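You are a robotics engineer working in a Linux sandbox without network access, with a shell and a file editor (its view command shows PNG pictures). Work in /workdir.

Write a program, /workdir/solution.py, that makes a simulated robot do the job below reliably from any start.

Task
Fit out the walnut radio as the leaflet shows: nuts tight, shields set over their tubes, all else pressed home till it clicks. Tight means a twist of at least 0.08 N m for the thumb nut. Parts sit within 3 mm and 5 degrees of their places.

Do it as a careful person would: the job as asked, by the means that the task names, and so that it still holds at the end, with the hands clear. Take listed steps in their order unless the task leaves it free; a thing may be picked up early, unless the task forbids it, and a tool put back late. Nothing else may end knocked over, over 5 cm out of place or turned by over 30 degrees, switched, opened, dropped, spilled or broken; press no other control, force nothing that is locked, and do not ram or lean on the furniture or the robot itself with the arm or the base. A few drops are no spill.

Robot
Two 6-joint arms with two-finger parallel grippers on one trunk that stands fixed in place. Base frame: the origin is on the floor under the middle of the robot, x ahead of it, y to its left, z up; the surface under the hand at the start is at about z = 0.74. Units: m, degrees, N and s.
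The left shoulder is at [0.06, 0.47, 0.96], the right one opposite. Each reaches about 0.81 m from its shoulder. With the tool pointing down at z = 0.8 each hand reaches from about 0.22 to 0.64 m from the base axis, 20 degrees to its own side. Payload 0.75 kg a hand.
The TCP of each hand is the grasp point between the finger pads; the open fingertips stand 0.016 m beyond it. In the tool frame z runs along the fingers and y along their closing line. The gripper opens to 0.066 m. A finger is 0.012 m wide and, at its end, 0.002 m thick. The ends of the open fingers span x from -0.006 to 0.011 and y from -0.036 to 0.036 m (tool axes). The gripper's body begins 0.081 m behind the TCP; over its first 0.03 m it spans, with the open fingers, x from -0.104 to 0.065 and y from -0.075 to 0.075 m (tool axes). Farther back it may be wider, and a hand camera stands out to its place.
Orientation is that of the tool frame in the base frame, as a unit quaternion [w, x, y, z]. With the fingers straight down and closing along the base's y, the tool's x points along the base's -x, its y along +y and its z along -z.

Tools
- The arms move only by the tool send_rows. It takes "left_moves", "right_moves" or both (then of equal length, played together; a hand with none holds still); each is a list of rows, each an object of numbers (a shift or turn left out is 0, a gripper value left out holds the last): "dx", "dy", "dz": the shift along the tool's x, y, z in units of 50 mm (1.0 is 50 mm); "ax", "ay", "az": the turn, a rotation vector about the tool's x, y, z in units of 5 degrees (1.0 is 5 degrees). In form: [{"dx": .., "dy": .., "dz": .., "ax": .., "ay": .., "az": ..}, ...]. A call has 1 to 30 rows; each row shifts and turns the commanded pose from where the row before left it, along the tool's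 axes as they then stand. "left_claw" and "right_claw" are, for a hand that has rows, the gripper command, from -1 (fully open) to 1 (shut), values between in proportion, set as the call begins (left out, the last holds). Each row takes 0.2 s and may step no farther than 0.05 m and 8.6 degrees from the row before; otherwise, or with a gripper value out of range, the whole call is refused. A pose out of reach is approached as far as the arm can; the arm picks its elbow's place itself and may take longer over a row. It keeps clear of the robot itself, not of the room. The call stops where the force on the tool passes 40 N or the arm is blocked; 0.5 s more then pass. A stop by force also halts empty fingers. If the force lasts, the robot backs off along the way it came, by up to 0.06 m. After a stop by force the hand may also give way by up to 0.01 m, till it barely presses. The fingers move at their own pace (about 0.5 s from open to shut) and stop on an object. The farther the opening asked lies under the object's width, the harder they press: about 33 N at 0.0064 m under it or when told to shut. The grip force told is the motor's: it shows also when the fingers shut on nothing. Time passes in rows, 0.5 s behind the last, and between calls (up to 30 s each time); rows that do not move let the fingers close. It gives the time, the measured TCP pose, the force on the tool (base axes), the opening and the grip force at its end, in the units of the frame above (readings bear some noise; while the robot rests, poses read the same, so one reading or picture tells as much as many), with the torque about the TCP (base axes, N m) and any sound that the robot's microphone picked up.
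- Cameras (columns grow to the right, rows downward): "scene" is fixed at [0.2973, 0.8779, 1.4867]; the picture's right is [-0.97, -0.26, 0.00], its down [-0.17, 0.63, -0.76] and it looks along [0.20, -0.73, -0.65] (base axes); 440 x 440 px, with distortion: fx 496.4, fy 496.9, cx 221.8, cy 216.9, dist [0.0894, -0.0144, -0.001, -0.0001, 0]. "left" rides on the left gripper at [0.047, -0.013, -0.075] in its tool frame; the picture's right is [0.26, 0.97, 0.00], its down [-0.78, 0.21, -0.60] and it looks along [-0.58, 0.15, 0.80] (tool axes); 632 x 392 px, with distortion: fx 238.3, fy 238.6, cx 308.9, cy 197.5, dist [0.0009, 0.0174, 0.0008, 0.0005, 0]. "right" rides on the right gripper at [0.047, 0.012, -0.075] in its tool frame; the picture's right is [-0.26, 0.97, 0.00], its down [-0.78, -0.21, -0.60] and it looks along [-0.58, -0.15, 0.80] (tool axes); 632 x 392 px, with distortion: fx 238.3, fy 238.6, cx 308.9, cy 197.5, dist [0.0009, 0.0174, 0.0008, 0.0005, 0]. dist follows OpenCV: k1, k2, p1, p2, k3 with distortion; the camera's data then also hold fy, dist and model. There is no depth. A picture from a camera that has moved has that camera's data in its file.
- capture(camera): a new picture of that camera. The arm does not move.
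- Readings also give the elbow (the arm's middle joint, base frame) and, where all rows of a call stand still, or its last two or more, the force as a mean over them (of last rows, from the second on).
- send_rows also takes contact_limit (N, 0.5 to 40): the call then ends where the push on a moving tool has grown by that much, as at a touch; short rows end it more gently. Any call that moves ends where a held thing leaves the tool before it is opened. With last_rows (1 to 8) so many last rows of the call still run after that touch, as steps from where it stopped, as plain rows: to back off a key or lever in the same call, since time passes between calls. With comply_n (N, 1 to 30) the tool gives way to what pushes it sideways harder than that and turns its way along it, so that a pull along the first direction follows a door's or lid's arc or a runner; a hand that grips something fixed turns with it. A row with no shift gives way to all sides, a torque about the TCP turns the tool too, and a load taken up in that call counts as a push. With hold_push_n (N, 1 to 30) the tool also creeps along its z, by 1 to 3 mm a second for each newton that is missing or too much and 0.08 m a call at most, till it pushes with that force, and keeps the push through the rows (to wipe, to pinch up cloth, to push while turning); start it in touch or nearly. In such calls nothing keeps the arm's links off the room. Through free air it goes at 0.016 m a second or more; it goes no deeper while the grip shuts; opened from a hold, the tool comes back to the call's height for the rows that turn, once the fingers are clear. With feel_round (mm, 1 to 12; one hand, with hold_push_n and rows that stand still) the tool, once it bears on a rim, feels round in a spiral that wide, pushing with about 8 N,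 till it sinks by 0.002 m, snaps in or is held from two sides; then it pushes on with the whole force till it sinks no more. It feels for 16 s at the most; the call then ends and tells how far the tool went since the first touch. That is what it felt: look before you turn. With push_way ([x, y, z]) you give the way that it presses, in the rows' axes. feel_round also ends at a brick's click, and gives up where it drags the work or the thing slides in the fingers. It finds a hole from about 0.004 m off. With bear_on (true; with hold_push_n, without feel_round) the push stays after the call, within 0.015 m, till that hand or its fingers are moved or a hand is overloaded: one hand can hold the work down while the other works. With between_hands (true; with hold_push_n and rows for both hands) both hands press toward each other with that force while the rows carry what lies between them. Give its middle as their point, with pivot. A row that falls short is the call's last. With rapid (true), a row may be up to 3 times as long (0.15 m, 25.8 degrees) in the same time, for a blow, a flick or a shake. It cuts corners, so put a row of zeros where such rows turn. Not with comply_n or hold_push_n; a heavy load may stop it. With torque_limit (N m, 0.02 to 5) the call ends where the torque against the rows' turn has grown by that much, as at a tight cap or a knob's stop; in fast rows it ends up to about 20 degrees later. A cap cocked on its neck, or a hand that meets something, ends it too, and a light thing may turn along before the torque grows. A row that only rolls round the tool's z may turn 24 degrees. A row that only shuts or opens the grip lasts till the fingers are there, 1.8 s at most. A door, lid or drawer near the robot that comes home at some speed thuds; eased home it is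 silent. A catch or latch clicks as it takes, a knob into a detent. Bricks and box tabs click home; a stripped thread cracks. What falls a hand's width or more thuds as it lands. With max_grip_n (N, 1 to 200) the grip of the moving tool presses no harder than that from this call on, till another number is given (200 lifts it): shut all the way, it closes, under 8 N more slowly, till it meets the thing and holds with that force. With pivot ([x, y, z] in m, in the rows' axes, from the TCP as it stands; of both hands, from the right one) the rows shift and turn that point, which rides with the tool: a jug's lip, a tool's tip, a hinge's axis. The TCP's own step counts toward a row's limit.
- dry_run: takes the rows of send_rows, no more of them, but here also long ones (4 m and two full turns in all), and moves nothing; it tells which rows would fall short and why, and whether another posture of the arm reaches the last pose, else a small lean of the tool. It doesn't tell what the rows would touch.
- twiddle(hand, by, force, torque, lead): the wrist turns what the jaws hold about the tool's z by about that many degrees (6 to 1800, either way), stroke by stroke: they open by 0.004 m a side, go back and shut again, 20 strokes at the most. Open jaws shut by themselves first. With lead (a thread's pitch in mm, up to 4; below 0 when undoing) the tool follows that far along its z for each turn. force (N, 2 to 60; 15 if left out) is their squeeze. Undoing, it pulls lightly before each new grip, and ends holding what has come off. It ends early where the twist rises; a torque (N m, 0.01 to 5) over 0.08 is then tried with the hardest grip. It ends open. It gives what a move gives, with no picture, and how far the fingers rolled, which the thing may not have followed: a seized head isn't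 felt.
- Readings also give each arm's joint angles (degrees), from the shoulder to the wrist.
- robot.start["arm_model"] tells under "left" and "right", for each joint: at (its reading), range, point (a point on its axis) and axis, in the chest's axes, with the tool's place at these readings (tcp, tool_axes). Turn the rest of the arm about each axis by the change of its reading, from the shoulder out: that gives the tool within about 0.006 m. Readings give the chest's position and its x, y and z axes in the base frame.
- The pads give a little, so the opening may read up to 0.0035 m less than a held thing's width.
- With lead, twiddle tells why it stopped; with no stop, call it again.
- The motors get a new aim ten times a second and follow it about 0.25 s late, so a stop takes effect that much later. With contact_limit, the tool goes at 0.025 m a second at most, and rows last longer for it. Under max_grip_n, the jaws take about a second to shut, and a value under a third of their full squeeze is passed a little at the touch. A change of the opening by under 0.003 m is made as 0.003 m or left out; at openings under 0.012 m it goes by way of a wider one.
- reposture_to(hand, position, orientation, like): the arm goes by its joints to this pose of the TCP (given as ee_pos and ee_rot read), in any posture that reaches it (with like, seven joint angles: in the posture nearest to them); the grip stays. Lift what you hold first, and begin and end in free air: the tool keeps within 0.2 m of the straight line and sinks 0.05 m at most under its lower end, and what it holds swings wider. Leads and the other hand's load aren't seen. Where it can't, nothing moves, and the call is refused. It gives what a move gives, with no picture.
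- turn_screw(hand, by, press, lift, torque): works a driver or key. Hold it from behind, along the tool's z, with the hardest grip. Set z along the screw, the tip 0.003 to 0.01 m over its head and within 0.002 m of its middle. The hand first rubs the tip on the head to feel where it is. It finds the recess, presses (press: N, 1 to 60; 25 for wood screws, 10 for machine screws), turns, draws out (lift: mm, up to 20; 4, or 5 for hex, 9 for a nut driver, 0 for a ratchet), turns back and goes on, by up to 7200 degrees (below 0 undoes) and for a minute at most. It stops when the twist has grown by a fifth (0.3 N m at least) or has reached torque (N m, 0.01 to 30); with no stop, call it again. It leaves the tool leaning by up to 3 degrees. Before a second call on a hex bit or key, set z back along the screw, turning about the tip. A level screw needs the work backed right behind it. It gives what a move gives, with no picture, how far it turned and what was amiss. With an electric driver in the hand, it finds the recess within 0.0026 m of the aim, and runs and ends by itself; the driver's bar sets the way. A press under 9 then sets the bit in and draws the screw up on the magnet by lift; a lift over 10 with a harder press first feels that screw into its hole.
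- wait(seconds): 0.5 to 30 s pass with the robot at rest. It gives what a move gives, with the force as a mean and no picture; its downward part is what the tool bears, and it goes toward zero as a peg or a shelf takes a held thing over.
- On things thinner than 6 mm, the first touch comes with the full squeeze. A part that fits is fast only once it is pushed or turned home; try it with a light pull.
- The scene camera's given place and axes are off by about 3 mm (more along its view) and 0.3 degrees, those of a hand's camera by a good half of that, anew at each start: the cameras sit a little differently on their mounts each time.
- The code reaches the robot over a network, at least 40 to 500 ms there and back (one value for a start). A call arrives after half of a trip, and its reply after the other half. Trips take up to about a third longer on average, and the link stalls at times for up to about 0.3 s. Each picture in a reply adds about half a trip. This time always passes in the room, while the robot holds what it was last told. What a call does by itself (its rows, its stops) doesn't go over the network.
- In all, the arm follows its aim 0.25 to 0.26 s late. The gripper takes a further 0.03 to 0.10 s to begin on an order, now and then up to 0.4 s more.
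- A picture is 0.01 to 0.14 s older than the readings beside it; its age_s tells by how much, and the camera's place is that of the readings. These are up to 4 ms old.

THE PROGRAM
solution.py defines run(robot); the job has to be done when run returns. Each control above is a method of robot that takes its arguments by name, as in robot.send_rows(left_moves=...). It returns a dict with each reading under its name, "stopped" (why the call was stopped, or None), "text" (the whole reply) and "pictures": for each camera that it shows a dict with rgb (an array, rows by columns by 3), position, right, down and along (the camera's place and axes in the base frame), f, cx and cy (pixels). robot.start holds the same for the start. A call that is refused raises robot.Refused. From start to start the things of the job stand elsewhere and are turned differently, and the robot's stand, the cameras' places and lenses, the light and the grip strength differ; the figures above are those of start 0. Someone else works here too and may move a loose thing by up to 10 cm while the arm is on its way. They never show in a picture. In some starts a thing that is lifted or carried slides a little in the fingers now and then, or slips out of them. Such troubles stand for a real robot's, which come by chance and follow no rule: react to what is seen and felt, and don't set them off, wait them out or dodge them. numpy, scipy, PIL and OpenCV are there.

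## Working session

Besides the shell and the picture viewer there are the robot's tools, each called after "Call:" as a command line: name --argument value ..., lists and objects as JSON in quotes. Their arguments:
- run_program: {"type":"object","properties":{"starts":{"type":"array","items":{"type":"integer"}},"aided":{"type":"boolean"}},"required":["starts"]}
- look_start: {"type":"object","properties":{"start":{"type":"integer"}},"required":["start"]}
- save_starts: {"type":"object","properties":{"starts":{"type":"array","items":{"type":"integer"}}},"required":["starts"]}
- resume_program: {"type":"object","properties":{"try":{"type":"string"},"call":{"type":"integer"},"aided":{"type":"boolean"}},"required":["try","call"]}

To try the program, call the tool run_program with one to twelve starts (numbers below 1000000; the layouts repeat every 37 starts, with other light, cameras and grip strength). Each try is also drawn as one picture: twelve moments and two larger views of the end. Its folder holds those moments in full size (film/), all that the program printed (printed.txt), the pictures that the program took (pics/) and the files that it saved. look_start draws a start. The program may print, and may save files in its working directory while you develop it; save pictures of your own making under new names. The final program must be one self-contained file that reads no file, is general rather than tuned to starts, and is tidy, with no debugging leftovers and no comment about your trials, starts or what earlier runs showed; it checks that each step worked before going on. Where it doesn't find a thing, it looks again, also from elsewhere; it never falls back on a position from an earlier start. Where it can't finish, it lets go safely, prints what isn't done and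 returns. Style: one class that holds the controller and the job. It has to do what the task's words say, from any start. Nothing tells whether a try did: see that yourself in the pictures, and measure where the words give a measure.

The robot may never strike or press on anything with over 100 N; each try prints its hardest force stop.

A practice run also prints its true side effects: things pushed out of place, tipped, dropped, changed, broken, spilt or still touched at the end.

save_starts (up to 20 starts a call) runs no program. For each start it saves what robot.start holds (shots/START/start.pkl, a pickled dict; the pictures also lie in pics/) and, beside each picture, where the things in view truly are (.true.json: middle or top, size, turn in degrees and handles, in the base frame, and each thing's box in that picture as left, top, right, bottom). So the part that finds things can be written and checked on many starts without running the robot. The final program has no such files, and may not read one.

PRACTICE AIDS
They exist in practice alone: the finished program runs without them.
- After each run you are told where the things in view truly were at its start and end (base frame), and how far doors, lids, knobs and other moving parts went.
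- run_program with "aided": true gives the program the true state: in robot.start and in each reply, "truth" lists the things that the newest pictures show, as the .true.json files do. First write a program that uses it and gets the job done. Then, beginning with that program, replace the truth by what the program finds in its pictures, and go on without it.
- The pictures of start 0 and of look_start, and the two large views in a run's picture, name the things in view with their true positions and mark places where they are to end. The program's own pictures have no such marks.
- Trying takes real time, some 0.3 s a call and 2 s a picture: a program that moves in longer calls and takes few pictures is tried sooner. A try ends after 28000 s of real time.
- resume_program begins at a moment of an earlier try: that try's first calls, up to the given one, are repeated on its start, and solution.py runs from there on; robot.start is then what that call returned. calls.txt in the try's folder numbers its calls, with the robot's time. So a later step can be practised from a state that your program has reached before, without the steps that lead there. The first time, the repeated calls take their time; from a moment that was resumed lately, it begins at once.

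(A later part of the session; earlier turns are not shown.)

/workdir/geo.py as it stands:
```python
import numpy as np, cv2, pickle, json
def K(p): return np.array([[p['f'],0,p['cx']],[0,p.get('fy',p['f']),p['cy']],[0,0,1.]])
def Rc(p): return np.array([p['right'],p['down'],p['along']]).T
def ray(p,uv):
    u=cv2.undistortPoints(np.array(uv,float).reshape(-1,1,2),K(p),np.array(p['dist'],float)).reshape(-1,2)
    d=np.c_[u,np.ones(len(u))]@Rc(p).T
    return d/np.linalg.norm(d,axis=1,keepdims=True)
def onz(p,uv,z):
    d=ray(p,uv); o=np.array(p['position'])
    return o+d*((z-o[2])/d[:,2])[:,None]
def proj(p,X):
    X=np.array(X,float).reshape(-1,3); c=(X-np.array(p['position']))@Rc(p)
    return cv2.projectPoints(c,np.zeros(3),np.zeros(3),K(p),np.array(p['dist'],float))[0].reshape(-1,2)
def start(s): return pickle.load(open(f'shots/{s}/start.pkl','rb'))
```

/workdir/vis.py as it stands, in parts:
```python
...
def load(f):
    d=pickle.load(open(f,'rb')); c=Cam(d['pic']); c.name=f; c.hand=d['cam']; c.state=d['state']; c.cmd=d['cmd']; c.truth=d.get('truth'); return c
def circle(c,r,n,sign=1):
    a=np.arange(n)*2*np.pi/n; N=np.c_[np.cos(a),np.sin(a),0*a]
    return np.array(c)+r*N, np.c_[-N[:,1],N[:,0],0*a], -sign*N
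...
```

View /workdir/v/m.png

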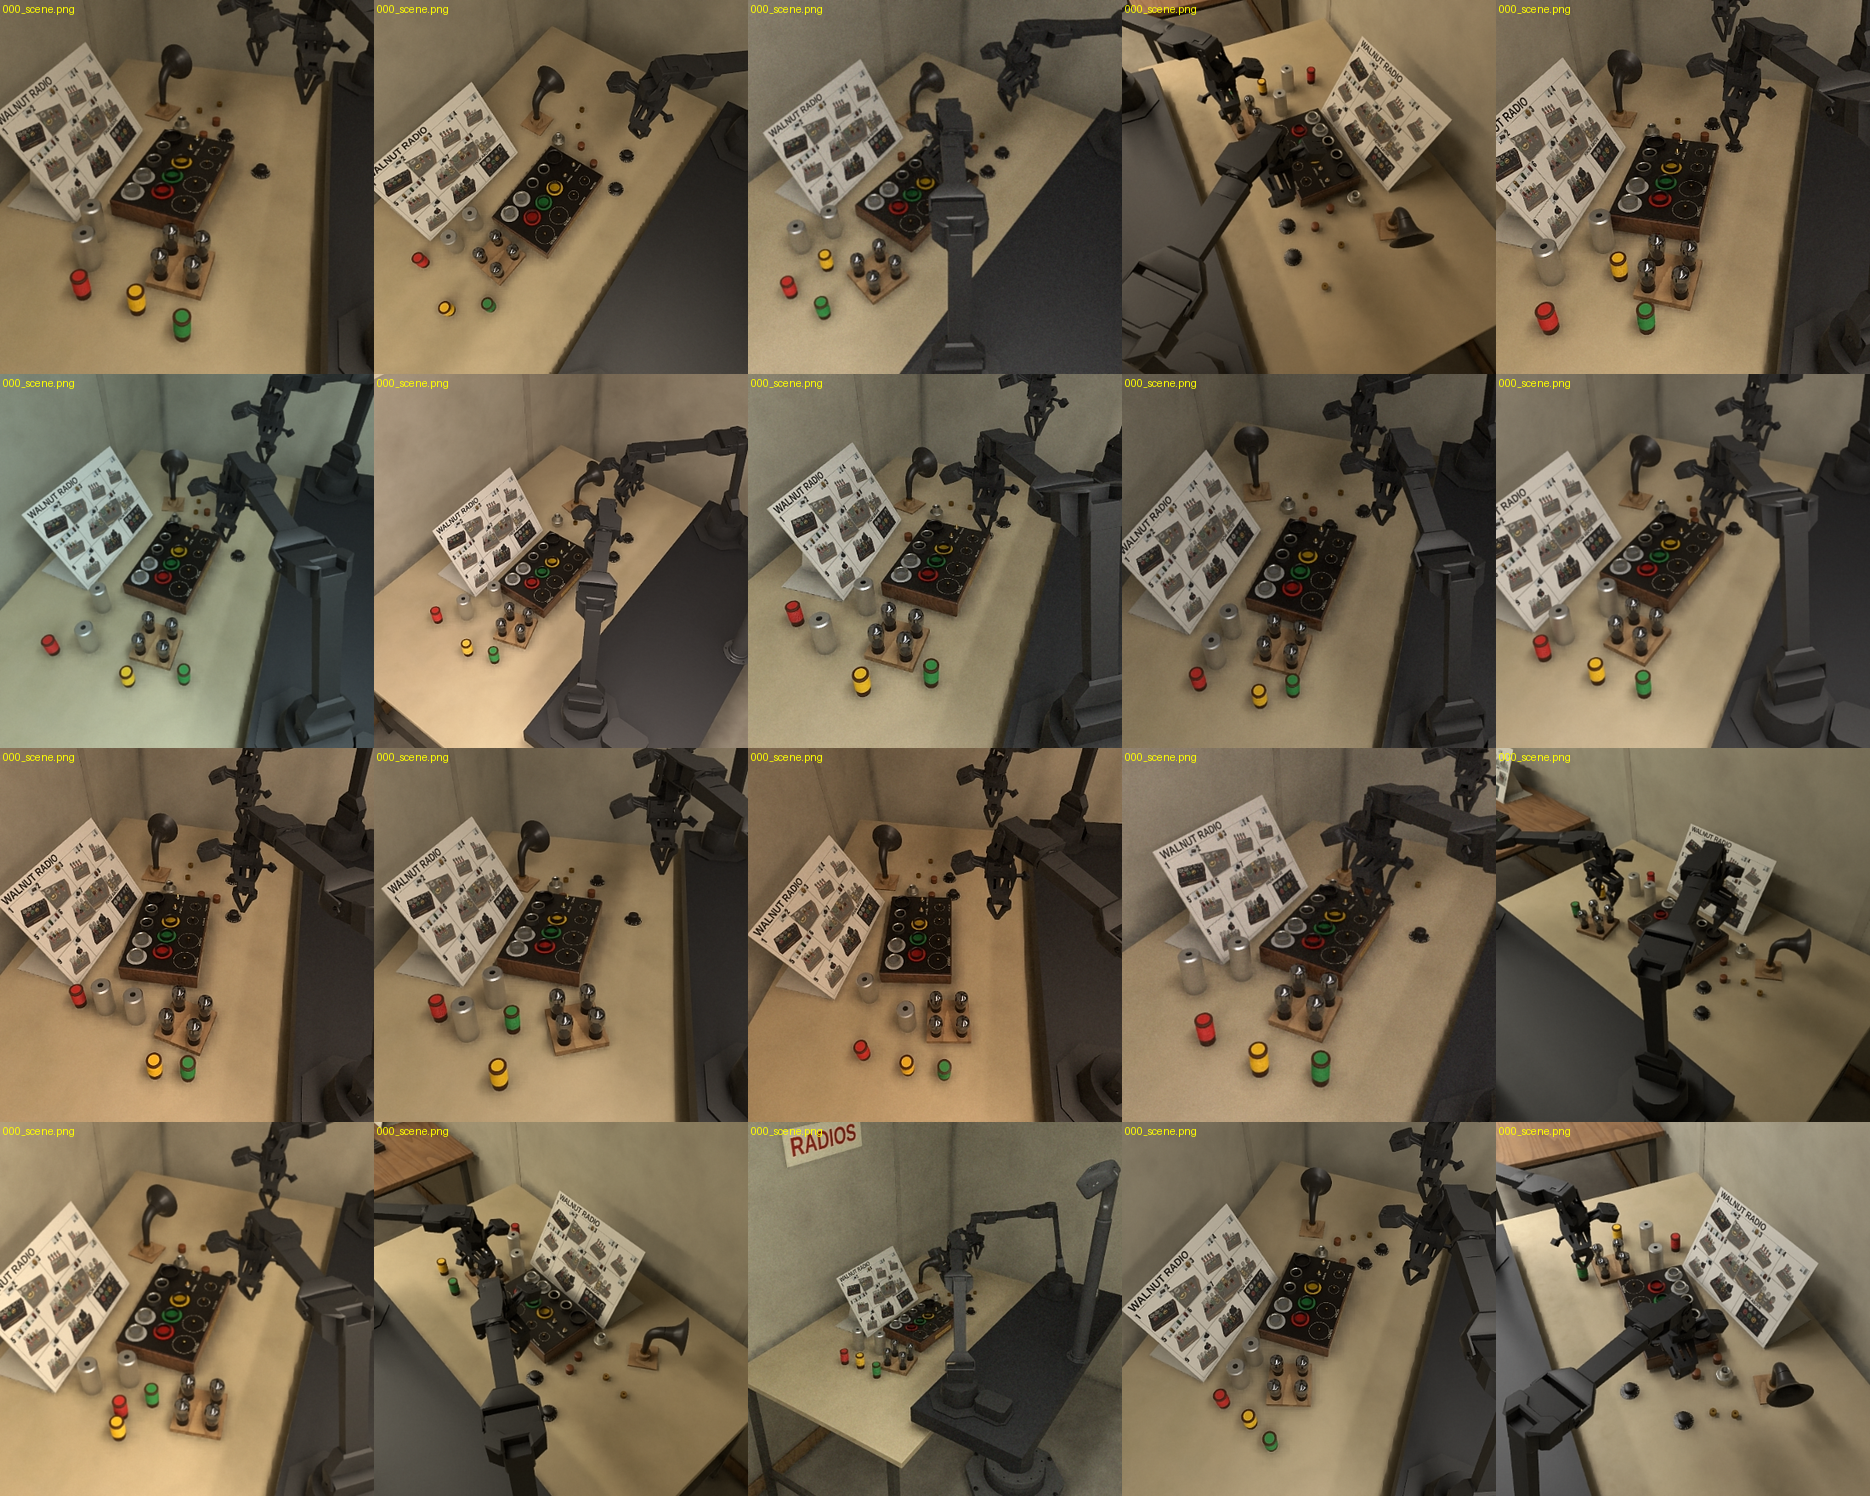

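```bash
mkdir -p /workdir/src; cd /workdir/src; cat > a_head.py <<'E'
"""Fits out the walnut radio in the order of its leaflet.

Each arm is calibrated against the radio's panel with its own camera. Every part is found
on the table, measured again in the fingers, steered over its place and pressed or screwed
home, and is looked at once more before the next one is fetched.
"""
from types import SimpleNamespace as Record

import cv2
import numpy as np
from scipy.spatial.transform import Rotation

HANDS = ("left", "right")
MM, DEG = 1e-3, np.pi / 180
UP = np.array([0.0, 0.0, 1.0])
TABLE, PANEL = 0.740, 0.800

# The arm: link lengths, the limits that plans keep to and the joints' play (command less
# reading, after a move down and after a move up the joint's scale).
UPPER_ARM, FOREARM, HAND = np.hypot(0.3, 0.06), 0.3, 0.2
ELBOW_OFFSET = np.arctan2(0.06, 0.3)
JOINT_LOW = np.array([-120, -60, 30, -100, 15, -165]) * DEG
JOINT_HIGH = np.array([120, 66, 150, 100, 120, 165]) * DEG
PLAY = np.array([[-0.17, -1.5, -0.85, -0.25, -0.7, -0.2], [0.17, 0.3, 0.35, 0.25, 0.1, 0.2]]) * DEG
CAMERA_MOUNT = {"left": ((47.3, -12.7, -75.5), (-31.19, -23.92, 72.4)),
                "right": ((47.1, 12.7, -75.6), (-25.64, -33.38, 100.8))}
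# Spread of one arm's errors: six joint offsets, the base's shift, the camera's shift and turn.
ARM_SPREAD = np.r_[np.array([0.5, 0.7, 0.8, 2.5, 2.0, 4.0]) * DEG, [3 * MM] * 3, [1.5 * MM] * 3, [0.25 * DEG] * 3]
VIEW_SPREAD = np.r_[[0.3 * MM] * 3, [0.07 * DEG] * 3]

# Two convex pieces of a finger in the tool frame (mm), y counted outward from its pad.
FINGER = (np.array([[6.5, 0, 16], [-2, 0, 16], [8, 1.5, 16], [-11, 0, -41], [-12.5, 0, -44], [20, 23, -37],
                    [0, 11, -40]]) * MM,
          np.array([[25, 5.5, -49], [28, 28, -49], [11.5, 3.5, -25], [18, 25.5, -34.5], [-28, 6, -44],
                    [-20, 26, -60], [-16.5, 7.5, -76.5], [17.5, 27, -71.5]]) * MM)
FULL_OPENING = 0.066

# The panel (mm): x runs from its front to its back, y to the left, z up from its face.
PANEL_FRONT, PANEL_BACK, PANEL_SIDE = -104.5, 106.2, 159.6
STUDS = ((-2, -88), (-2, -138))
TUBE_SOCKETS = ((68, 122), (68, 60), (68, -2), (68, -64))
COIL_CUPS = {"red": (2, 92), "green": (2, 30), "yellow": (2, -32)}
DIAL_SHAFTS = ((-64, 115), (-64, 40))
KNOB_SHAFTS = ((-64, -45), (-64, -110))
DRIVER_CUP = (68, -125)
# Colour weights whose sum falls from the inside of an edge to its outside.
GREY, WOOD = np.ones(3) / 3, np.array([-1, 0, 0.5])
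TINTS = {"red": np.array([1, -0.5, -0.2]), "green": np.array([-0.5, 1, 0]), "yellow": np.array([0.6, 0.6, -0.6])}
STEP, RIDGE, CONTRAST = range(3)

E
cat > b_geo.py <<'E'

# ---------------------------------------------------------------- poses and the arm

def turn(vector):
    return cv2.Rodrigues(np.asarray(vector, float))[0]


def turn_of(rotation):
    return Rotation.from_matrix(rotation).as_rotvec()


def pose(position=(0, 0, 0), rotation=np.eye(3)):
    frame = np.eye(4)
    frame[:3, :3], frame[:3, 3] = rotation, position
    return frame


def inverse(frame):
    return pose(-frame[:3, 3] @ frame[:3, :3], frame[:3, :3].T)


def carry(frame, points):
    return np.asarray(points) @ frame[:3, :3].T + frame[:3, 3]


def nudged(frame, twist):
    """The frame after a shift and a turn given in its own axes."""
    return frame @ pose(twist[:3], turn(twist[3:]))


def twist_between(a, b):
    step = inverse(a) @ b
    return np.r_[step[:3, 3], turn_of(step[:3, :3])]


def shifted(frame, shift):
    return pose(frame[:3, 3] + shift, frame[:3, :3])


def unit(vectors):
    return vectors / (np.linalg.norm(vectors, axis=-1, keepdims=True) + 1e-12)


def about_z(angle):
    c, s = np.cos(angle), np.sin(angle)
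    return np.array([[c, -s, 0], [s, c, 0], [0, 0, 1.0]])


def about_y(angle):
    c, s = np.cos(angle), np.sin(angle)
    return np.array([[c, 0, s], [0, 1.0, 0], [-s, 0, c]])


def attitude(yaw, tilt):
    """Tool axes with a level closing line, the fingers leaning from straight down toward yaw."""
    return about_z(yaw) @ about_y(np.pi - tilt)


def forward(shoulder, q):
    """The tool's pose at these joint angles, with each joint's origin and axis."""
    waist = about_z(q[0])
    elbow = shoulder + waist @ about_y(q[1] + ELBOW_OFFSET)[:, 2] * UPPER_ARM
    forearm = waist @ about_y(q[1] + q[2]) @ about_z(q[3])
    wrist = elbow + forearm[:, 2] * FOREARM
    tool = forearm @ about_y(q[4]) @ about_z(q[5])
    origins = np.array([shoulder, shoulder, elbow, wrist, wrist, wrist])
    axes = np.array([UP, waist[:, 1], waist[:, 1], forearm[:, 2], forearm[:, 1], tool[:, 2]])
    return pose(wrist + tool[:, 2] * HAND, tool), origins, axes


def joints_for(shoulder, tool):
    wrist = tool[:3, 3] - HAND * tool[:3, 2] - shoulder
    bend = np.arccos(np.clip((wrist @ wrist - UPPER_ARM ** 2 - FOREARM ** 2) / (2 * UPPER_ARM * FOREARM), -1, 1))
    waist = np.arctan2(wrist[1], wrist[0])
    lean = (np.arctan2(np.hypot(wrist[0], wrist[1]), wrist[2])
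            - np.arctan2(FOREARM * np.sin(bend), UPPER_ARM + FOREARM * np.cos(bend)))
    rest = (about_z(waist) @ about_y(lean + bend)).T @ tool[:3, :3]
    return np.array([waist, lean - ELBOW_OFFSET, bend + ELBOW_OFFSET, np.arctan2(rest[1, 2], rest[0, 2]),
                     np.arccos(np.clip(rest[2, 2], -1, 1)), np.arctan2(rest[2, 1], -rest[2, 0])])

E
cat > c_vis.py <<'E'

# ---------------------------------------------------------------- pictures and edges

def pixels(view, points):
    """Where points given in the camera's frame lie in its picture."""
    depth = np.maximum(points[..., 2], 4 * MM)
    x, y = np.clip(points[..., 0] / depth, -9, 9), np.clip(points[..., 1] / depth, -9, 9)
    k1, k2, p1, p2 = view.dist[:4]
    r2 = np.minimum(x * x + y * y, 2.6)
    gain = 1 + k1 * r2 + k2 * r2 * r2 + 2 * p1 * y + 2 * p2 * x
    return np.stack([x * gain + p2 * r2, y * gain + p1 * r2], -1) * view.focal + view.centre


def sample(image, spots, how=cv2.INTER_CUBIC):
    flat = spots.reshape(-1, 2).astype(np.float32)
    grid = np.resize(flat, (len(flat) // 1000 + 1, 1000, 2))
    values = cv2.remap(image, grid, None, how, borderMode=cv2.BORDER_REPLICATE)
    return values.reshape(-1, *image.shape[2:])[:len(flat)].reshape(spots.shape[:-1] + image.shape[2:])


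def in_sight(view, points, cover):
    """Which points (camera frame) lie inside the picture and outside the covered pixels."""
    spots = pixels(view, points)
    inside = (points[..., 2] > 0.02) & (spots > 3).all(-1) & (spots < np.array(cover.shape[::-1]) - 4).all(-1)
    return inside & (sample(cover, spots, cv2.INTER_NEAREST) == 0)


def paint_hull(view, cover, points, margin):
    """Covers the outline of a convex body given in the camera's frame."""
    if points[:, 2].max() > 0.01:
        hull = cv2.convexHull(np.round(pixels(view, points)).astype(np.int32))
        cv2.fillConvexPoly(cover, hull, 1)
        cv2.polylines(cover, [hull], True, 1, 2 * margin)


def edge_set(points, tangents, outward, weights=GREY, mode=CONTRAST):
    """One row for each edge point: place, direction, outward side, colour weights, mode."""
    count = len(points)
    return np.hstack([np.broadcast_to(column, (count, 3)) for column in (points, tangents, outward, weights)]
                     + [np.full((count, 1), mode)])


def ring(centre, radius, count, weights=GREY, mode=CONTRAST):
    """The edge points of a level circle given in mm."""
    angles = np.arange(count) * 2 * np.pi / count
    outward = np.c_[np.cos(angles), np.sin(angles), np.zeros(count)]
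    return edge_set((np.array(centre) + radius * outward) * MM, np.cross(UP, outward), outward, weights, mode)


def find_edges(view, frame, edges, reach):
    """Looks across each edge for its place in the picture; frame takes the model to the camera."""
    here = carry(frame, edges[:, :3])
    spots = pixels(view, here)
    along = unit(pixels(view, here + 1e-4 * edges[:, 3:6] @ frame[:3, :3].T) - spots)
    across = along[:, ::-1] * [-1, 1]
    side = ((pixels(view, here + 1e-4 * edges[:, 6:9] @ frame[:3, :3].T) - spots) * across).sum(1)
    across *= np.where(side < 0, -1, 1)[:, None]
    offsets = np.arange(-reach - 2.5, reach + 2.6, 0.5)
    line = spots[:, None] + offsets[:, None] * across[:, None]
    colour = sum(sample(view.image, line + k * along[:, None]) for k in (-1, 0, 1)) / 3
    level = (colour * edges[:, None, 9:12]).sum(2)
    strength = np.choose(edges[:, 12:].astype(int), [
        level[:, 3:-5] - level[:, 5:-3],
        level[:, 4:-4] - (level[:, :-8] + level[:, 8:]) / 2,
        np.sqrt(((colour[:, 3:-5] - colour[:, 5:-3]) ** 2).mean(2))])
    offsets = offsets[5:-5]
    before, middle, after = strength[:, :-2], strength[:, 1:-1], strength[:, 2:]
    peaks = np.where((middle >= before) & (middle > after) & (middle > 3), middle, 0)
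    best = np.arange(len(edges)), (np.sqrt(peaks) * np.exp(-0.5 * (offsets / reach) ** 2)).argmax(1)
    bend = np.minimum(before[best] - 2 * middle[best] + after[best], -1e-6)
    offset = offsets[best[1]] + 0.25 * np.clip((before[best] - after[best]) / bend, -2, 2)
    return spots + offset[:, None] * across, across, np.minimum(peaks[best] / 15, 1)


def fit_edges(view, prior, spread, outline, cover, reaches, start=None):
    """Fits a model's pose in the camera's frame to the picture's edges, under a Gaussian prior.

    outline gives the edges that can be seen from an eye in the model's frame. The result's
    share is the part of those edges that was found where the fitted pose puts them.
    """
    frame = prior if start is None else start
    stiffness = np.linalg.inv(spread)
    for reach in reaches:
        edges = outline(inverse(frame)[:3, 3])
        edges = edges[in_sight(view, carry(frame, edges[:, :3]), cover)]
        if len(edges) < 15:
            return Record(frame=prior, spread=spread, share=0.0, count=0)
        found, across, trust = find_edges(view, frame, edges, reach)
        for _ in range(3):
            here = carry(frame, edges[:, :3])
            miss = ((pixels(view, here) - found) * across).sum(1)
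            slope = across * view.focal / here[:, 2:]
            slope = np.c_[slope, -(slope * here[:, :2]).sum(1) / here[:, 2]] @ frame[:3, :3]
            jacobian = np.c_[slope, np.cross(edges[:, :3], slope)]
            weight = trust / (1 + (4 * miss / reach) ** 2) / max(0.7, reach / 4) ** 2
            information = jacobian.T @ (jacobian * weight[:, None]) + stiffness
            pull = jacobian.T @ (weight * miss) + stiffness @ twist_between(prior, frame)
            frame = nudged(frame, -np.linalg.solve(information, pull))
    hits = (np.abs(miss) < 0.8) & (trust > 0)
    return Record(frame=frame, spread=np.linalg.inv(information), share=hits.mean(), count=hits.sum())


def panel_model():
    """The edges on the radio's panel, and its cups as (x, y, inner radius, outer radius, height)."""
    edges = [ring((*at, 0), 29.7, 60, GREY, RIDGE) for at in DIAL_SHAFTS]
    edges += [ring((*at, 0), 16.66, 40, GREY, RIDGE) for at in KNOB_SHAFTS]
    edges += [ring((*at, 7.1), 7.05, 24, GREY, STEP) for at in STUDS]
    edges += [ring((*at, 0), 28.25, 60, GREY, STEP) for at in TUBE_SOCKETS[:2]]
    for at in TUBE_SOCKETS[2:]:
        edges += [ring((*at, 15.3), 19.3, 40, GREY, STEP), ring((*at, 15.3), 14.7, 40, -GREY, STEP)]
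    for name, at in COIL_CUPS.items():
        edges += [ring((*at, 0), 27.3, 60, TINTS[name], STEP), ring((*at, 0), 20.6, 40, -TINTS[name], STEP),
                  ring((*at, 0), 16.8, 40, TINTS[name], STEP), ring((*at, 10.8), 16.7, 40, TINTS[name], STEP)]
    edges += [ring((*DRIVER_CUP, 9.1), 27.9, 60, 2 * GREY, STEP), ring((*DRIVER_CUP, 9.1), 24.4, 60, -2 * GREY, STEP)]
    for x, weights in ((PANEL_FRONT, WOOD), (PANEL_BACK, -GREY)):
        edges.append(edge_set(np.linspace((x, -150, 0), (x, 150, 0), 50) * MM, (0, 1, 0), (x, 0, 0), weights, STEP))
    for y in (-PANEL_SIDE, PANEL_SIDE):
        edges.append(edge_set(np.linspace((-100, y, 0), (100, y, 0), 40) * MM, (1, 0, 0), (0, y, 0), WOOD, STEP))
    edges = np.vstack(edges)
    edges[:, 6:9] = unit(edges[:, 6:9])
    cups = [(*at, 15.4, 20.3, 15.1) for at in TUBE_SOCKETS] + [(*at, 17.1, 20.3, 10.6) for at in COIL_CUPS.values()]
    return edges, np.array(cups + [(*DRIVER_CUP, 24.4, 27.9, 8.8)]) * MM


def behind_cups(points, eye, cups):
    """Which points the cups' walls hide from the eye."""
    way = (eye - points)[:, None]
    start = points[:, None, :2] - cups[:, :2]
    first = np.clip((MM - points[:, None, 2]) / way[..., 2], 0, 1)
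    last = np.clip((cups[:, 4] - points[:, None, 2]) / way[..., 2], 0, 1)
    nearest = np.clip(-(start * way[..., :2]).sum(2) / (way[..., :2] ** 2).sum(2), first, last)
    radii = [np.linalg.norm(start + t[..., None] * way[..., :2], axis=2) for t in (nearest, first, last)]
    return ((last > first + 1e-6) & (radii[0] < cups[:, 3]) & (np.maximum(radii[1], radii[2]) > cups[:, 2])).any(1)


def panel_pattern(yaw, pitch):
    """The panel's colours as seen from straight above, one pixel to each pitch (mm); rows run along x."""
    x, y = np.mgrid[-150:151:pitch, -200:201:pitch]
    x, y = x * np.cos(yaw) + y * np.sin(yaw), y * np.cos(yaw) - x * np.sin(yaw)
    pattern = np.full(x.shape + (3,), 25, np.float32)
    pattern[(np.abs(x) > PANEL_BACK) | (np.abs(y) > PANEL_SIDE)] = 80, 60, 45
    marks = [(at, 28.7, 30.7, 110) for at in DIAL_SHAFTS] + [(at, 15.7, 17.7, 110) for at in KNOB_SHAFTS]
    marks += [(at, 0, 28, 130) for at in TUBE_SOCKETS[:2]] + [(at, 0, 7, 130) for at in STUDS]
    for name, colour in (("red", (150, 20, 20)), ("green", (25, 90, 35)), ("yellow", (170, 120, 15))):
        marks += [(COIL_CUPS[name], 0, 16, colour), (COIL_CUPS[name], 21, 27, colour)]
    for (cx, cy), inner, outer, colour in marks:
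        radius = np.hypot(x - cx, y - cy)
        pattern[(radius >= inner) & (radius < outer)] = colour
    return pattern


def blotches(image, seen):
    """The colours of a top view less their surroundings', with tint counting more than brightness."""
    level = np.log(np.maximum(image, 0) + 20)
    level = (level - 0.75 * level.mean(2, keepdims=True)) * seen[..., None]
    near, far = (cv2.GaussianBlur(level, (0, 0), size) / (cv2.GaussianBlur(seen, (0, 0), size)[..., None] + 1e-3)
                 for size in (1.5, 8))
    return ((near - far) * seen[..., None]).astype(np.float32)

E
cat > d_cls.py <<'E'

class Trouble(Exception):
    """A step that didn't work out."""


class RadioFitter:
    """Controls both arms and does the job."""

    def __init__(self, robot):
        self.robot = robot
        self.state = robot.start
        chest = np.array(self.state["chest position"]).round(3)
        self.shoulder = {h: chest + self.state["arm_model"][h]["point"][1] for h in HANDS}
        self.mount = {h: pose(np.array(at) * MM, turn(np.array(by) * DEG)) for h, (at, by) in CAMERA_MOUNT.items()}
        self.joints = {h: self.read_joints(h) for h in HANDS}
        self.aim = {h: self.tool_at(h, self.joints[h]) for h in HANDS}
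        self.play = {h: PLAY.copy() for h in HANDS}
        # One filter holds both arms' errors and, last, the radio's x, y and yaw.
        self.belief = np.zeros(33)
        self.doubt = np.diag(np.r_[ARM_SPREAD, ARM_SPREAD, 0, 0, 0] ** 2)
        self.panel_edges, self.cups = panel_model()
        self.parts = []
        self.sounds = []

    # ------------------------------------------------------------ where the arms are

    def tool_at(self, hand, joints):
        return forward(self.shoulder[hand], joints)[0]

    def read_joints(self, hand):
        w, x, y, z = self.state[hand + "_ee_rot"]
        tool = pose(self.state[hand + "_ee_pos"], Rotation.from_quat([x, y, z, w]).as_matrix())
        return joints_for(self.shoulder[hand], tool)

    def errors(self, hand, belief=None):
        belief = self.belief if belief is None else belief
        return belief[:15] if hand == "left" else belief[15:30]

    def tool(self, hand, joints=None, belief=None):
        """Where the tool truly is at these joint readings (by default the newest)."""
        errors = self.errors(hand, belief)
        joints = self.joints[hand] if joints is None else joints
        return shifted(self.tool_at(hand, joints + errors[:6]), errors[6:9])

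    def lens(self, hand, belief=None):
        """The camera's true pose in the tool frame."""
        return nudged(self.mount[hand], self.errors(hand, belief)[9:])

    def readings_for(self, hand, tool):
        errors = self.errors(hand)
        return joints_for(self.shoulder[hand], shifted(tool, -errors[6:9])) - errors[:6]

    def reaches(self, hand, tool):
        joints = self.readings_for(hand, tool)
        return (joints > JOINT_LOW).all() and (joints < JOINT_HIGH).all()

    def bearing(self, hand, point):
        x, y = (point[:2] - self.shoulder[hand][:2])
        return np.arctan2(y, x)

    def opening(self, hand):
        return self.state[hand + "_gripper_width"]

    def radio(self, belief=None):
        x, y, yaw = (self.belief if belief is None else belief)[30:]
        return pose((x, y, PANEL), about_z(yaw))

    # ------------------------------------------------------------ moving

    def note(self, reply):
        self.state = reply
        self.joints = {h: self.read_joints(h) for h in HANDS}
        if reply.get("sound"):
            self.sounds.append(str(reply["sound"]))

    def command(self, hand, aims, pace=1.0, **options):
        """Sends the commanded pose through these poses; returns why a call stopped, if one did."""
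        rows, last = [], self.aim[hand]
        for aim in aims:
            twist = twist_between(last, aim)
            count = int(max(np.linalg.norm(twist[:3]) / 0.04, np.linalg.norm(twist[3:]) / (7 * DEG)) / pace) + 1
            for k in range(count):
                row = np.r_[twist[:3] @ turn(twist[3:] * k / count) / 0.05, twist[3:] / (5 * DEG)] / count
                rows.append(dict(zip(("dx", "dy", "dz", "ax", "ay", "az"), row.tolist())))
            last = aim
        for first in range(0, len(rows), 30):
            self.note(self.robot.send_rows(**{hand + "_moves": rows[first:first + 30]}, **options))
            if self.state["stopped"]:
                self.aim[hand] = self.tool_at(hand, self.joints[hand])
                return self.state["stopped"]
        self.aim[hand] = last
        return None

    def follow(self, hand, way, pace=1.0, **options):
        """Moves through these joint readings, each command leading by the play of its joints."""
        before = last = self.joints[hand]
        play = self.play[hand]
        lead = np.clip(joints_for(self.shoulder[hand], self.aim[hand]) - before, play[0], play[1])
        aims, side = [], np.zeros(6)
        for joints in way:
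            moving = np.abs(joints - last) > 0.015 * DEG
            side = np.where(moving, np.sign(joints - last), side)
            lead = np.where(moving, np.where(side > 0, play[1], play[0]), lead)
            aims.append(self.tool_at(hand, joints + lead))
            last = joints
        stopped = self.command(hand, aims, pace, **options)
        return stopped, side, before

    def learn_play(self, hand, goal, side):
        """After a free move, takes what each joint fell short by for play."""
        short = np.clip(goal - self.joints[hand], -1 * DEG, 1 * DEG)
        play = self.play[hand]
        play[0] += np.where(side < 0, short, 0)
        play[1] += np.where(side > 0, short, 0)
        np.clip(play, PLAY - 1.2 * DEG, PLAY + 1.2 * DEG, out=play)

    def go(self, hand, tool, pace=1.0, straight=True, **options):
        """A free move of the true tool pose, in a straight line or by the joints."""
        here = self.tool(hand)
        twist = twist_between(here, tool)
        count = int(max(np.linalg.norm(twist[:3]) / 0.03, np.linalg.norm(twist[3:]) / (6 * DEG)) / pace) + 1
        goal = self.readings_for(hand, tool)
        shares = np.arange(1, count + 1) / count
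        if straight:
            way = [self.readings_for(hand, nudged(here, twist * share)) for share in shares]
        else:
            way = [self.joints[hand] + (goal - self.joints[hand]) * share for share in shares]
        stopped, side, _ = self.follow(hand, way, **options)
        if not stopped:
            self.learn_play(hand, goal, side)
        return stopped

    def grip(self, hand, opening, rows=3, **options):
        claw = float(np.clip(1 - 2 * opening / FULL_OPENING, -1, 1))
        self.note(self.robot.send_rows(**{hand + "_moves": [{"dz": 0.0}] * rows, hand + "_claw": claw}, **options))

    # ------------------------------------------------------------ looking

    def look(self, hand):
        """A new picture from a hand's camera. It also gives the finest reading of that arm."""
        shot = self.robot.capture(camera=hand)["pictures"][hand]
        view = self.view_of(hand, shot, self.opening(hand))
        self.joints[hand] = view.joints
        return view

    def view_of(self, hand, shot, opening):
        axes = Rotation.from_matrix(np.array([shot["right"], shot["down"], shot["along"]]).T).as_matrix()
        tool = pose(shot["position"], axes) @ inverse(self.mount[hand])
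        view = Record(hand=hand, joints=joints_for(self.shoulder[hand], tool),
                      image=cv2.GaussianBlur(shot["rgb"].astype(np.float32), (0, 0), 0.6),
                      focal=np.array([shot["f"], shot["fy"]]), centre=np.array([shot["cx"], shot["cy"]]),
                      dist=np.array(shot["dist"]), fingers=np.zeros(shot["rgb"].shape[:2], np.uint8))
        for piece in FINGER:
            for side in (1, -1):
                corners = (piece + (0, opening / 2, 0)) * (1, side, 1)
                paint_hull(view, view.fingers, carry(inverse(self.lens(hand)), corners), 8)
        return view

    def camera(self, view, belief=None):
        return self.tool(view.hand, view.joints, belief) @ self.lens(view.hand, belief)

    def cover(self, view, but=None):
        """The pixels taken up by the fingers and by the known parts."""
        return view.fingers.copy()

    def panel_outline(self, eye):
        return self.panel_edges[~behind_cups(self.panel_edges[:, :3], eye, self.cups)]

    def calibrate(self, view, reaches=(5, 3, 2), start=None):
        """Fits the panel in a picture and lets the filter learn from it. Returns the fit, or None."""
        def panel(belief):
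            return inverse(self.camera(view, belief)) @ self.radio(belief)

        prior = panel(self.belief)
        slopes = np.array([twist_between(prior, panel(self.belief + step)) for step in np.eye(33) * 1e-5]).T / 1e-5
        jitter = np.array([twist_between(prior, pose(s[:3], turn(s[3:])) @ prior) for s in np.diag(VIEW_SPREAD)])
        spread = slopes @ self.doubt @ slopes.T + jitter.T @ jitter
        fit = fit_edges(view, prior, spread, self.panel_outline, self.cover(view), reaches, start)
        fit.good = fit.share > 0.5 and fit.count > 80
        if fit.good:
            gain = self.doubt @ slopes.T @ np.linalg.inv(spread)
            self.belief = self.belief + gain @ twist_between(prior, fit.frame)
            self.doubt = self.doubt - gain @ (spread - fit.spread) @ gain.T
        return fit

    def spot_radio(self, view):
        """Searches a picture for the panel's pattern; returns its x, y and yaw."""
        pitch = 2
        x, y = np.mgrid[150:951:pitch, -500:601:pitch]
        points = carry(inverse(self.camera(view)), np.stack([x * MM, y * MM, np.full(x.shape, PANEL)], -1))
        seen = in_sight(view, points, view.fingers).astype(np.float32)
        top = blotches(sample(view.image, pixels(view, points)), seen)
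        best = -np.inf, None
        for yaw in np.arange(-30, 31, 2.5) * DEG:
            pattern = panel_pattern(yaw, pitch)
            match = cv2.matchTemplate(top, blotches(pattern, np.ones(pattern.shape[:2], np.float32)), cv2.TM_CCORR)
            row, column = np.add(np.unravel_index(match.argmax(), match.shape), np.array(pattern.shape[:2]) // 2)
            if match.max() > best[0]:
                best = match.max(), np.array([x[row, column] * MM, y[row, column] * MM, yaw])
        return best[1]

    def acquire(self, view, forget):
        """Finds the panel anywhere in a picture; with forget, the radio's old place counts for nothing."""
        kept = self.belief.copy(), self.doubt.copy()
        place = self.spot_radio(view)
        if forget:
            self.belief[30:] = place
            self.doubt[30:], self.doubt[:, 30:] = 0, 0
            self.doubt[30:, 30:] = np.diag([0.03, 0.03, 10 * DEG]) ** 2
        start = inverse(self.camera(view)) @ pose((place[0], place[1], PANEL), about_z(place[2]))
        fit = self.calibrate(view, (12, 10, 8, 6, 4, 3, 2), start)
        if not fit.good:
            self.belief, self.doubt = kept
        return fit
E
cd ..; cat > mk.sh <<'E'
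#!/bin/bash
cd /workdir; cat src/[a-y]_*.py > core.py
if [ -n "$1" ]; then cat core.py exp/dbg.py exp/$1.py > solution.py; fi
E
chmod +x mk.sh; ./mk.sh
cat > dv.py <<'E'
from core import *
import pickle,glob,json,time
np.set_printoptions(precision=4,suppress=True,linewidth=200)
def fitter(n):
    return RadioFitter(Record(start=pickle.load(open(f'shots/{n}/start.pkl','rb'))))
def show(view,sets,s=2,gamma=.7,crop=None):
    im=cv2.resize(((np.clip(view.image,0,255)/255.)**gamma*255).astype('uint8'),None,fx=s,fy=s,interpolation=cv2.INTER_CUBIC)
    for uv,col in sets:
        for u in uv:
            if np.abs(u).max()<2000: cv2.circle(im,tuple(np.round(((u+.5)*s-.5)*16).astype(int)),12,col,-1,cv2.LINE_AA,4)
    if crop is not None:
        c,r=crop; im=cv2.getRectSubPix(im,(int(2*r*s),int(2*r*s)),(float(c[0]*s),float(c[1]*s)))
    return np.ascontiguousarray(im[::-1,::-1,::-1])
def sheet(ims,cols,name='v/a.png'):
    h=max(i.shape[0] for i in ims); w=max(i.shape[1] for i in ims); M=np.zeros((h*((len(ims)+cols-1)//cols),w*cols,3),'uint8')
    for k,i in enumerate(ims): M[k//cols*h:k//cols*h+i.shape[0],k%cols*w:k%cols*w+i.shape[1]]=i
    cv2.imwrite(name,M)
E
cat > t3.py <<'E'
from dv import *
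from ortho import radio
for n in range(20):
  for h in HANDS:
    f=fitter(n); v=f.view_of(h,f.state['pictures'][h],.066); t=time.time(); r=f.acquire(v,True); c,a=radio(n)
    print(n,h[0],r.good,round(r.share,2),r.count,np.round((f.belief[30:32]-c)*1e3,1) if r.good else '',round((f.belief[32]-a)/DEG,1),round(time.time()-t,1),end=' | ')
  print()
f=fitter(1); first=True; got={}
for p in sorted(glob.glob('runs/005_start1/p0*.pkl')):
    d=pickle.load(open(p,'rb')); v=f.view_of(d['cam'],d['pic'],d['state'][d['cam']+'_gripper_width'])
    t=time.time()
    if not got.get(d['cam']): r=f.acquire(v,not got); got[d['cam']]=r.good; print('acq',r.good)
    else:
        pr=inverse(f.camera(v))@f.radio(); r=f.calibrate(v,(8,5,3,2))
        if int(p[-7:-4])%36<12: print(p[-7:-4],r.good,round(r.share,2),r.count,np.round((carry(inverse(r.frame)@inverse(f.lens(d['cam'])),[0,0,0])-carry(inverse(pr)@inverse(f.lens(d['cam'])),[0,0,0]))*1e3,1),round(time.time()-t,2))
print(f.belief[:6]/DEG,f.belief[6:12]*1e3,f.belief[15:21]/DEG,f.belief[21:27]*1e3,f.belief[30:],radio(1))
E
python t3.py
```

```text
0 l True 0.86 708 [-4.2 -5.3] -3.2 0.8 | 0 r False 0.13 130  6.0 1.3 | 
1 l False 0.11 8  0.0 1.4 | 1 r True 0.86 341 [ 14.4 -16.3] -3.8 1.3 | 
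2 l True 0.92 689 [6.2 0.4] 2.2 1.3 | 2 r True 0.92 325 [-9.4  7.2] 3.9 1.4 | 
3 l True 0.86 580 [-7.6 -3.2] -1.9 1.4 | 3 r False 0.08 87  0.0 1.0 | 
4 l True 0.92 745 [12.  12.9] 2.3 1.0 | 4 r False 0.35 147  -5.0 1.0 | 
5 l True 0.91 702 [-3.6  1.9] 0.3 1.0 | 5 r True 0.87 281 [ 0.3 -1.8] 0.3 1.4 | 
6 l True 0.86 813 [2.9 9.3] 2.1 1.0 | 6 r False 0.08 84  0.0 1.1 | 
7 l True 0.89 675 [ -5.8 -16.4] -3.9 1.1 | 7 r True 0.85 441 [5.9 4.2] 1.0 1.0 | 
8 l True 0.91 849 [5.6 1.7] -0.9 1.3 | 8 r True 0.81 146 [-8.  -0.9] 0.3 0.8 | 
9 l True 0.91 706 [3.7 9.6] 2.5 1.5 | 9 r False 0.08 80  8.0 1.1 | 
10 l True 0.91 574 [ -8.  -15.4] -4.9 1.0 | 10 r False 0.09 93  -5.0 1.0 | 
11 l True 0.89 648 [-13.1 -12.9] -2.1 1.0 | 11 r True 0.87 416 [  8.3 -14.1] -2.7 1.1 | 
12 l True 0.87 550 [-6.4  1.2] 1.2 1.3 | 12 r True 1.0 150 [-15.4   4.3] 2.2 1.3 | 
13 l True 0.89 506 [4.  0.5] 1.8 1.3 | 13 r False 0.11 122  -2.0 1.4 | 
14 l True 0.89 461 [0.9 1.2] 0.2 1.2 | 14 r True 0.97 225 [-8.3  5.4] 0.2 0.9 | 
15 l True 0.84 723 [ 6.8 -0.1] 0.1 0.8 | 15 r False 0.08 79  0.0 1.0 | 
16 l True 0.88 643 [1.7 7. ] -0.8 0.8 | 16 r False 0.11 122  0.0 0.9 | 
17 l True 0.9 834 [5.3 2.5] 0.3 0.8 | 17 r True 0.82 148 [-15.4   3.8] 3.0 0.9 | 
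18 l True 0.87 798 [ 9.3 23.4] 2.4 0.8 | 18 r False 0.09 99  -4.0 0.9 | 
19 l True 0.9 625 [-1.9  6.2] -0.1 0.8 | 19 r False 0.4 105  5.0 0.9 | 
acq True
002 True 0.86 450 [-1.2 -0.3  0.1] 0.04
003 True 0.9 631 [-0.   0.2  0.2] 0.05
004 True 0.82 467 [-0.   0.4  0.2] 0.04
005 True 0.86 764 [-0.1  0.1  0.5] 0.05
006 True 0.85 779 [ 0.  -0.1 -0.3] 0.06
007 True 0.93 592 [-0.2  0.1 -0.2] 0.04
008 True 0.92 538 [-0.2 -0.1 -0.3] 0.04
009 True 0.87 656 [ 0.  -0.1  0. ] 0.06
010 True 0.89 627 [ 0.1  0.1 -0.1] 0.05
011 True 0.83 668 [-0.2  0.1 -0. ] 0.06
036 True 0.86 493 [-0.2 -0.  -0.3] 0.06
acq True
038 True 0.8 672 [-0.3  1.1  0.5] 0.04
039 True 0.83 808 [-0.4  0.2  0.3] 0.04
040 True 0.87 667 [ 0.3 -0.2 -0.4] 0.03
041 True 0.88 553 [0.3 0.3 0.2] 0.03
042 True 0.82 523 [-0.2 -0.4  0.4] 0.03
043 True 0.89 557 [-0.1 -0.4  0. ] 0.03
044 True 0.83 538 [-0.2  0.1  0.3] 0.03
045 True 0.86 453 [ 0.3 -0.1  0.1] 0.03
046 True 0.86 746 [-0.5 -0.1  0. ] 0.04
047 True 0.83 711 [0.2 0.2 0.3] 0.04
072 True 0.8 753 [0.2 0.1 0.5] 0.05
[ 0.0681  0.0178 -0.4573 -1.2603  0.2788 -0.3106] [ 0.814   0.616  -1.865  -0.3602 -0.7108  0.4493] [ 0.2355  0.0396  0.3279 -1.613   0.3347 -4.5459] [-0.8228 -0.605   0.3467 -0.2093 -0.3665  1.8924] [ 0.4889  0.0349 -0.0003] (array([0.492, 0.038]), np.float64(0.0))
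```

```bash
cd /workdir; cat > exp/dbg.py <<'E'


import pickle, time
np.set_printoptions(precision=2, suppress=True, linewidth=200)
class Dbg(RadioFitter):
    def __init__(s, robot):
        s.things = {}; s.n = 0; s.log = []
        super().__init__(robot); s.see(robot.start)
    def see(s, r):
        t = r.get('truth') or []
        if isinstance(t, dict): t = t.get('things', sum([v if isinstance(v, list) else v.get('things', []) for v in t.values()], []))
        s.latest = t
        for x in t: s.things[(x['name'], tuple(np.round(x['centre'], 2)))] = x
    def named(s, name): return [x for x in s.things.values() if x['name'] == name]
    def look(s, hand):
        r = s.robot.capture(camera=hand); shot = r['pictures'][hand]; s.see(r)
        view = s.view_of(hand, shot, s.opening(hand)); s.joints[hand] = view.joints
        s.n += 1; view.n = s.n
        pickle.dump(dict(hand=hand, shot=shot, opening=s.opening(hand), belief=s.belief, doubt=s.doubt, truth=s.latest, parts=s.parts), open('v%03d.pkl' % s.n, 'wb'))
        return view
    def learn_play(s, hand, goal, side):
        s.log.append(dict(hand=hand, q=s.joints[hand], goal=goal, side=side, lag=joints_for(s.shoulder[hand], s.aim[hand]) - s.joints[hand]))
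        super().learn_play(hand, goal, side)
    def at(s, hand, p, tilt, dyaw=0, roll=0):
        p = np.array(p, float)
        return pose(p, attitude(s.bearing(hand, p) + dyaw * DEG, tilt * DEG) @ about_z(roll * DEG))
    def park(s, hand):
        s.go(hand, s.at(hand, (0.33, 0.45 if hand == 'left' else -0.45, 1.05), 10), straight=False)
    def setup(s):
        for h in HANDS: s.park(h)
        for h in HANDS:
            m = 1 if h == 'left' else -1
            s.go(h, s.at(h, (0.42, 0.05 + 0.08 * m, 1.02), 0, 25 * m), straight=False)
            r = s.acquire(s.look(h), h == 'left'); print(h, 'acq', r.good, r.share, r.count)
            c = s.radio()[:3, 3]
            for d, tilt, dyaw, roll in (((-.02, .03, .16), 25, 0, 0), ((-.04, -.0, .15), 20, 45, 0), ((-.0, .1, .15), 10, -25, 0), ((-.08, .06, .11), 20, 10, 0), ((-.05, .05, .18), 25, 10, 30)):
                T = s.at(h, c + np.array(d) * (1, m, 1), tilt, dyaw * m, roll * m)
                if not s.reaches(h, T): print('no reach', d); continue
                s.go(h, T, straight=False); r = s.calibrate(s.look(h), (10, 8, 5, 3, 2)); print(h, r.good, round(r.share, 2), r.count)
            s.park(h)
        print(s.belief[:6] / DEG, s.belief[15:21] / DEG, s.belief[30:] * 1e3)
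    def dump(s):
        pickle.dump(dict(log=s.log, belief=s.belief, things=s.things), open('log.pkl', 'wb'))
E
cat > exp/e1.py <<'E'
def run(robot):
    s = Dbg(robot); s.setup()
    print(sorted(set(k[0] for k in s.things)))
    for h, names in (('left', ('radio tube', 'tube shield', 'green coil')), ('right', ('thumb nut', 'small knob', 'tuning dial', 'driver', 'horn'))):
        if h == 'right':
            s.go(h, s.at(h, (.52, -.25, 1.0), 20), straight=False); s.look(h); print(sorted(set(k[0] for k in s.things)))
        for name in names:
            c = [x for x in s.things.values() if x['name'].endswith(name)]
            if not c: print('none', name); continue
            x = min(c, key=lambda x: np.linalg.norm(np.array(x['centre'][:2]) - s.shoulder[h][:2])); print(x, s.n + 1)
            top = np.array([*x['centre'][:2], x['foot_top_z'][1]])
            if name == 'horn':
                for p, tilt, dy in (((-.12, .03, -.02), 30, 0), ((-.12, .03, -.08), 40, 0), ((-.1, .12, -.06), 40, -40), ((-.12, -.08, -.04), 40, 30), ((-.08, 0, .06), 15, 0), ((-.12, .03, -.02), 55, 0)):
                    T = s.at(h, top + p, tilt, dy)
                    if s.reaches(h, T): s.go(h, T); s.look(h)
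                continue
            for tilt, dy, up, back in ((10, 0, .03, 0), (30, 0, .02, 0), (30, 25, .03, -.02), (15, -25, .03, .0), (40, 0, .03, .02)):
                T = s.at(h, top + (0, 0, up), tilt, dy); T = shifted(T, -back * unit(T[:3, 2] * (1, 1, 0)))
                if not s.reaches(h, T): continue
                if s.tool(h)[2, 3] > T[2, 3] + .04: s.go(h, shifted(T, (0, 0, max(.0, .93 - T[2, 3]))), straight=False)
                s.go(h, T); s.look(h)
            s.go(h, shifted(s.tool(h), (0, 0, .96 - s.tool(h)[2, 3])))
        s.park(h)
    s.dump()
E
./mk.sh e1
```

```text
(no output)
```

Call:
run_program --starts '[1]' --aided true

```text
start 1: the program ran to its end; ended at 152 s after 86 calls; force stops 0; side effects: none; picture: runs/008_start1/film.png
truly, at the start (base frame, m): walnut radio middle [0.492, 0.038, 0.78], turned -90.0 degrees; tube shield middle [0.645, 0.237, 0.79], turned -79.0 degrees; tube shield middle [0.647, 0.329, 0.79], turned -114.0 degrees; thumb nut middle [0.584, -0.274, 0.747], turned -112.0 degrees; thumb nut middle [0.614, -0.345, 0.747], turned -61.0 degrees; radio tube middle [0.478, 0.321, 0.791], turned -95.0 degrees; radio tube middle [0.548, 0.316, 0.791], turned -95.0 degrees; radio tube middle [0.473, 0.251, 0.791], turned -95.0 degrees; radio tube middle [0.543, 0.246, 0.791], turned -95.0 degrees; red coil middle [0.694, 0.424, 0.771], turned -78.0 degrees; green coil middle [0.44, 0.41, 0.771], turned -85.0 degrees; yellow coil middle [0.532, 0.484, 0.771], turned -119.0 degrees; tuning dial middle [0.334, -0.133, 0.752], turned -100.0 degrees; tuning dial middle [0.37, -0.268, 0.752], turned -56.0 degrees; small knob middle [0.449, -0.169, 0.752], turned -73.0 degrees; small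 knob middle [0.524, -0.205, 0.752], turned -118.0 degrees
truly, at the end (base frame, m): walnut radio middle [0.492, 0.038, 0.78], turned -90.0 degrees; tube shield middle [0.645, 0.237, 0.79], turned -79.0 degrees; tube shield middle [0.647, 0.329, 0.79], turned -114.0 degrees; thumb nut middle [0.584, -0.274, 0.747], turned -112.0 degrees; thumb nut middle [0.614, -0.345, 0.747], turned -61.0 degrees; radio tube middle [0.478, 0.321, 0.791], turned -95.0 degrees; radio tube middle [0.548, 0.316, 0.791], turned -95.0 degrees; radio tube middle [0.473, 0.251, 0.791], turned -95.0 degrees; radio tube middle [0.543, 0.246, 0.791], turned -95.0 degrees; red coil middle [0.694, 0.424, 0.771], turned -78.0 degrees; green coil middle [0.44, 0.41, 0.771], turned -85.0 degrees; yellow coil middle [0.532, 0.484, 0.771], turned -119.0 degrees; tuning dial middle [0.334, -0.133, 0.752], turned -100.0 degrees; tuning dial middle [0.37, -0.268, 0.752], turned -56.0 degrees; small knob middle [0.449, -0.169, 0.752], turned -73.0 degrees; small knob middle [0.524, -0.205, 0.752], turned -118.0 degrees
left acq True 0.8544776119402985 687
left True 0.87 659
left True 0.85 729
left True 0.89 803
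left True 0.83 750
left True 0.86 700
right acq True 0.8292682926829268 680
right True 0.8 676
no reach (-0.04, -0.0, 0.15)
right True 0.83 671
right True 0.88 738
right True 0.83 686
[ 0.17 -0.02 -0.5  -1.27  0.37 -0.33] [ 0.23 -0.02  0.1  -1.57  0.68 -4.72] [489.36  34.37   1.44]
['green coil', 'radio tube', 'red coil', 'small knob', 'thumb nut', 'tube shield', 'tuning dial', 'walnut radio', 'yellow coil']
{'name': 'radio tube', 'centre': [0.478, 0.321, 0.791], 'size': [0.038, 0.038, 0.09], 'yaw': -95.0, 'tilt': 0, 'foot_top_z': [0.746, 0.836]} 12
{'name': 'tube shield', 'centre': [0.647, 0.329, 0.79], 'size': [0.048, 0.047, 0.1], 'yaw': -114.0, 'tilt': 0, 'foot_top_z': [0.74, 0.84]} 16
{'name': 'green coil', 'centre': [0.44, 0.41, 0.771], 'size': [0.035, 0.035, 0.062], 'yaw': -85.0, 'tilt': 0, 'foot_top_z': [0.74, 0.802]} 21
['green coil', 'radio tube', 'red coil', 'small knob', 'thumb nut', 'tube shield', 'tuning dial', 'walnut radio', 'yellow coil']
{'name': 'thumb nut', 'centre': [0.584, -0.274, 0.747], 'size': [0.019, 0.019, 0.014], 'yaw': -112.0, 'tilt': 0, 'foot_top_z': [0.74, 0.754]} 25
{'name': 'small knob', 'centre': [0.449, -0.169, 0.752], 'size': [0.026, 0.026, 0.024], 'yaw': -73.0, 'tilt': 0, 'foot_top_z': [0.74, 0.764]} 29
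{'name': 'tuning dial', 'centre': [0.37, -0.268, 0.752], 'size': [0.054, 0.051, 0.024], 'yaw': -56.0, 'tilt': 0, 'foot_top_z': [0.74, 0.764]} 32
none driver
none horn
```

```bash
cd /workdir; cat >> dv.py <<'E'
def loadv(run,k,f=None,final=False):
    n=int(run.split('start')[-1]); d=pickle.load(open(f'runs/{run}/v{k:03d}.pkl','rb'))
    f=f or fitter(n if n<20 else 0); f.belief=pickle.load(open(f'runs/{run}/log.pkl','rb'))['belief'] if final else d['belief']; f.doubt=d['doubt']; f.parts=d.get('parts',[])
    v=f.view_of(d['hand'],d['shot'],d['opening']); v.truth=d['truth']; v.k=k; v.opening=d['opening']; return f,v
E
cat > t4.py <<'E'
from dv import *
C={'tube':((.478,.321,.746),range(12,16)),'shield':((.647,.329,.74),range(16,21)),'coil':((.44,.41,.74),range(21,25)),'nut':((.584,-.274,.74),range(25,29)),'knob':((.449,-.169,.74),range(29,32)),'dial':((.37,-.268,.74),range(32,35))}
H=dict(tube=.09,shield=.1,coil=.062,nut=.014,knob=.024,dial=.024)
ims=[]
for n,(c,ks) in C.items():
    for k in list(ks)[:4]:
        try: f,v=loadv('008_start1',k)
        except: continue
        T=inverse(f.camera(v)); uv=pixels(v,carry(T,[c,np.add(c,(0,0,H[n]))]))
        r=85 if n in('tube','shield','coil','dial') else 42.5
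        ims.append(show(v,[(uv,(0,255,255))],s=170/r,crop=(uv.mean(0),r)))
sheet(ims,6)
E
python t4.py
```

```text
(no output)
```

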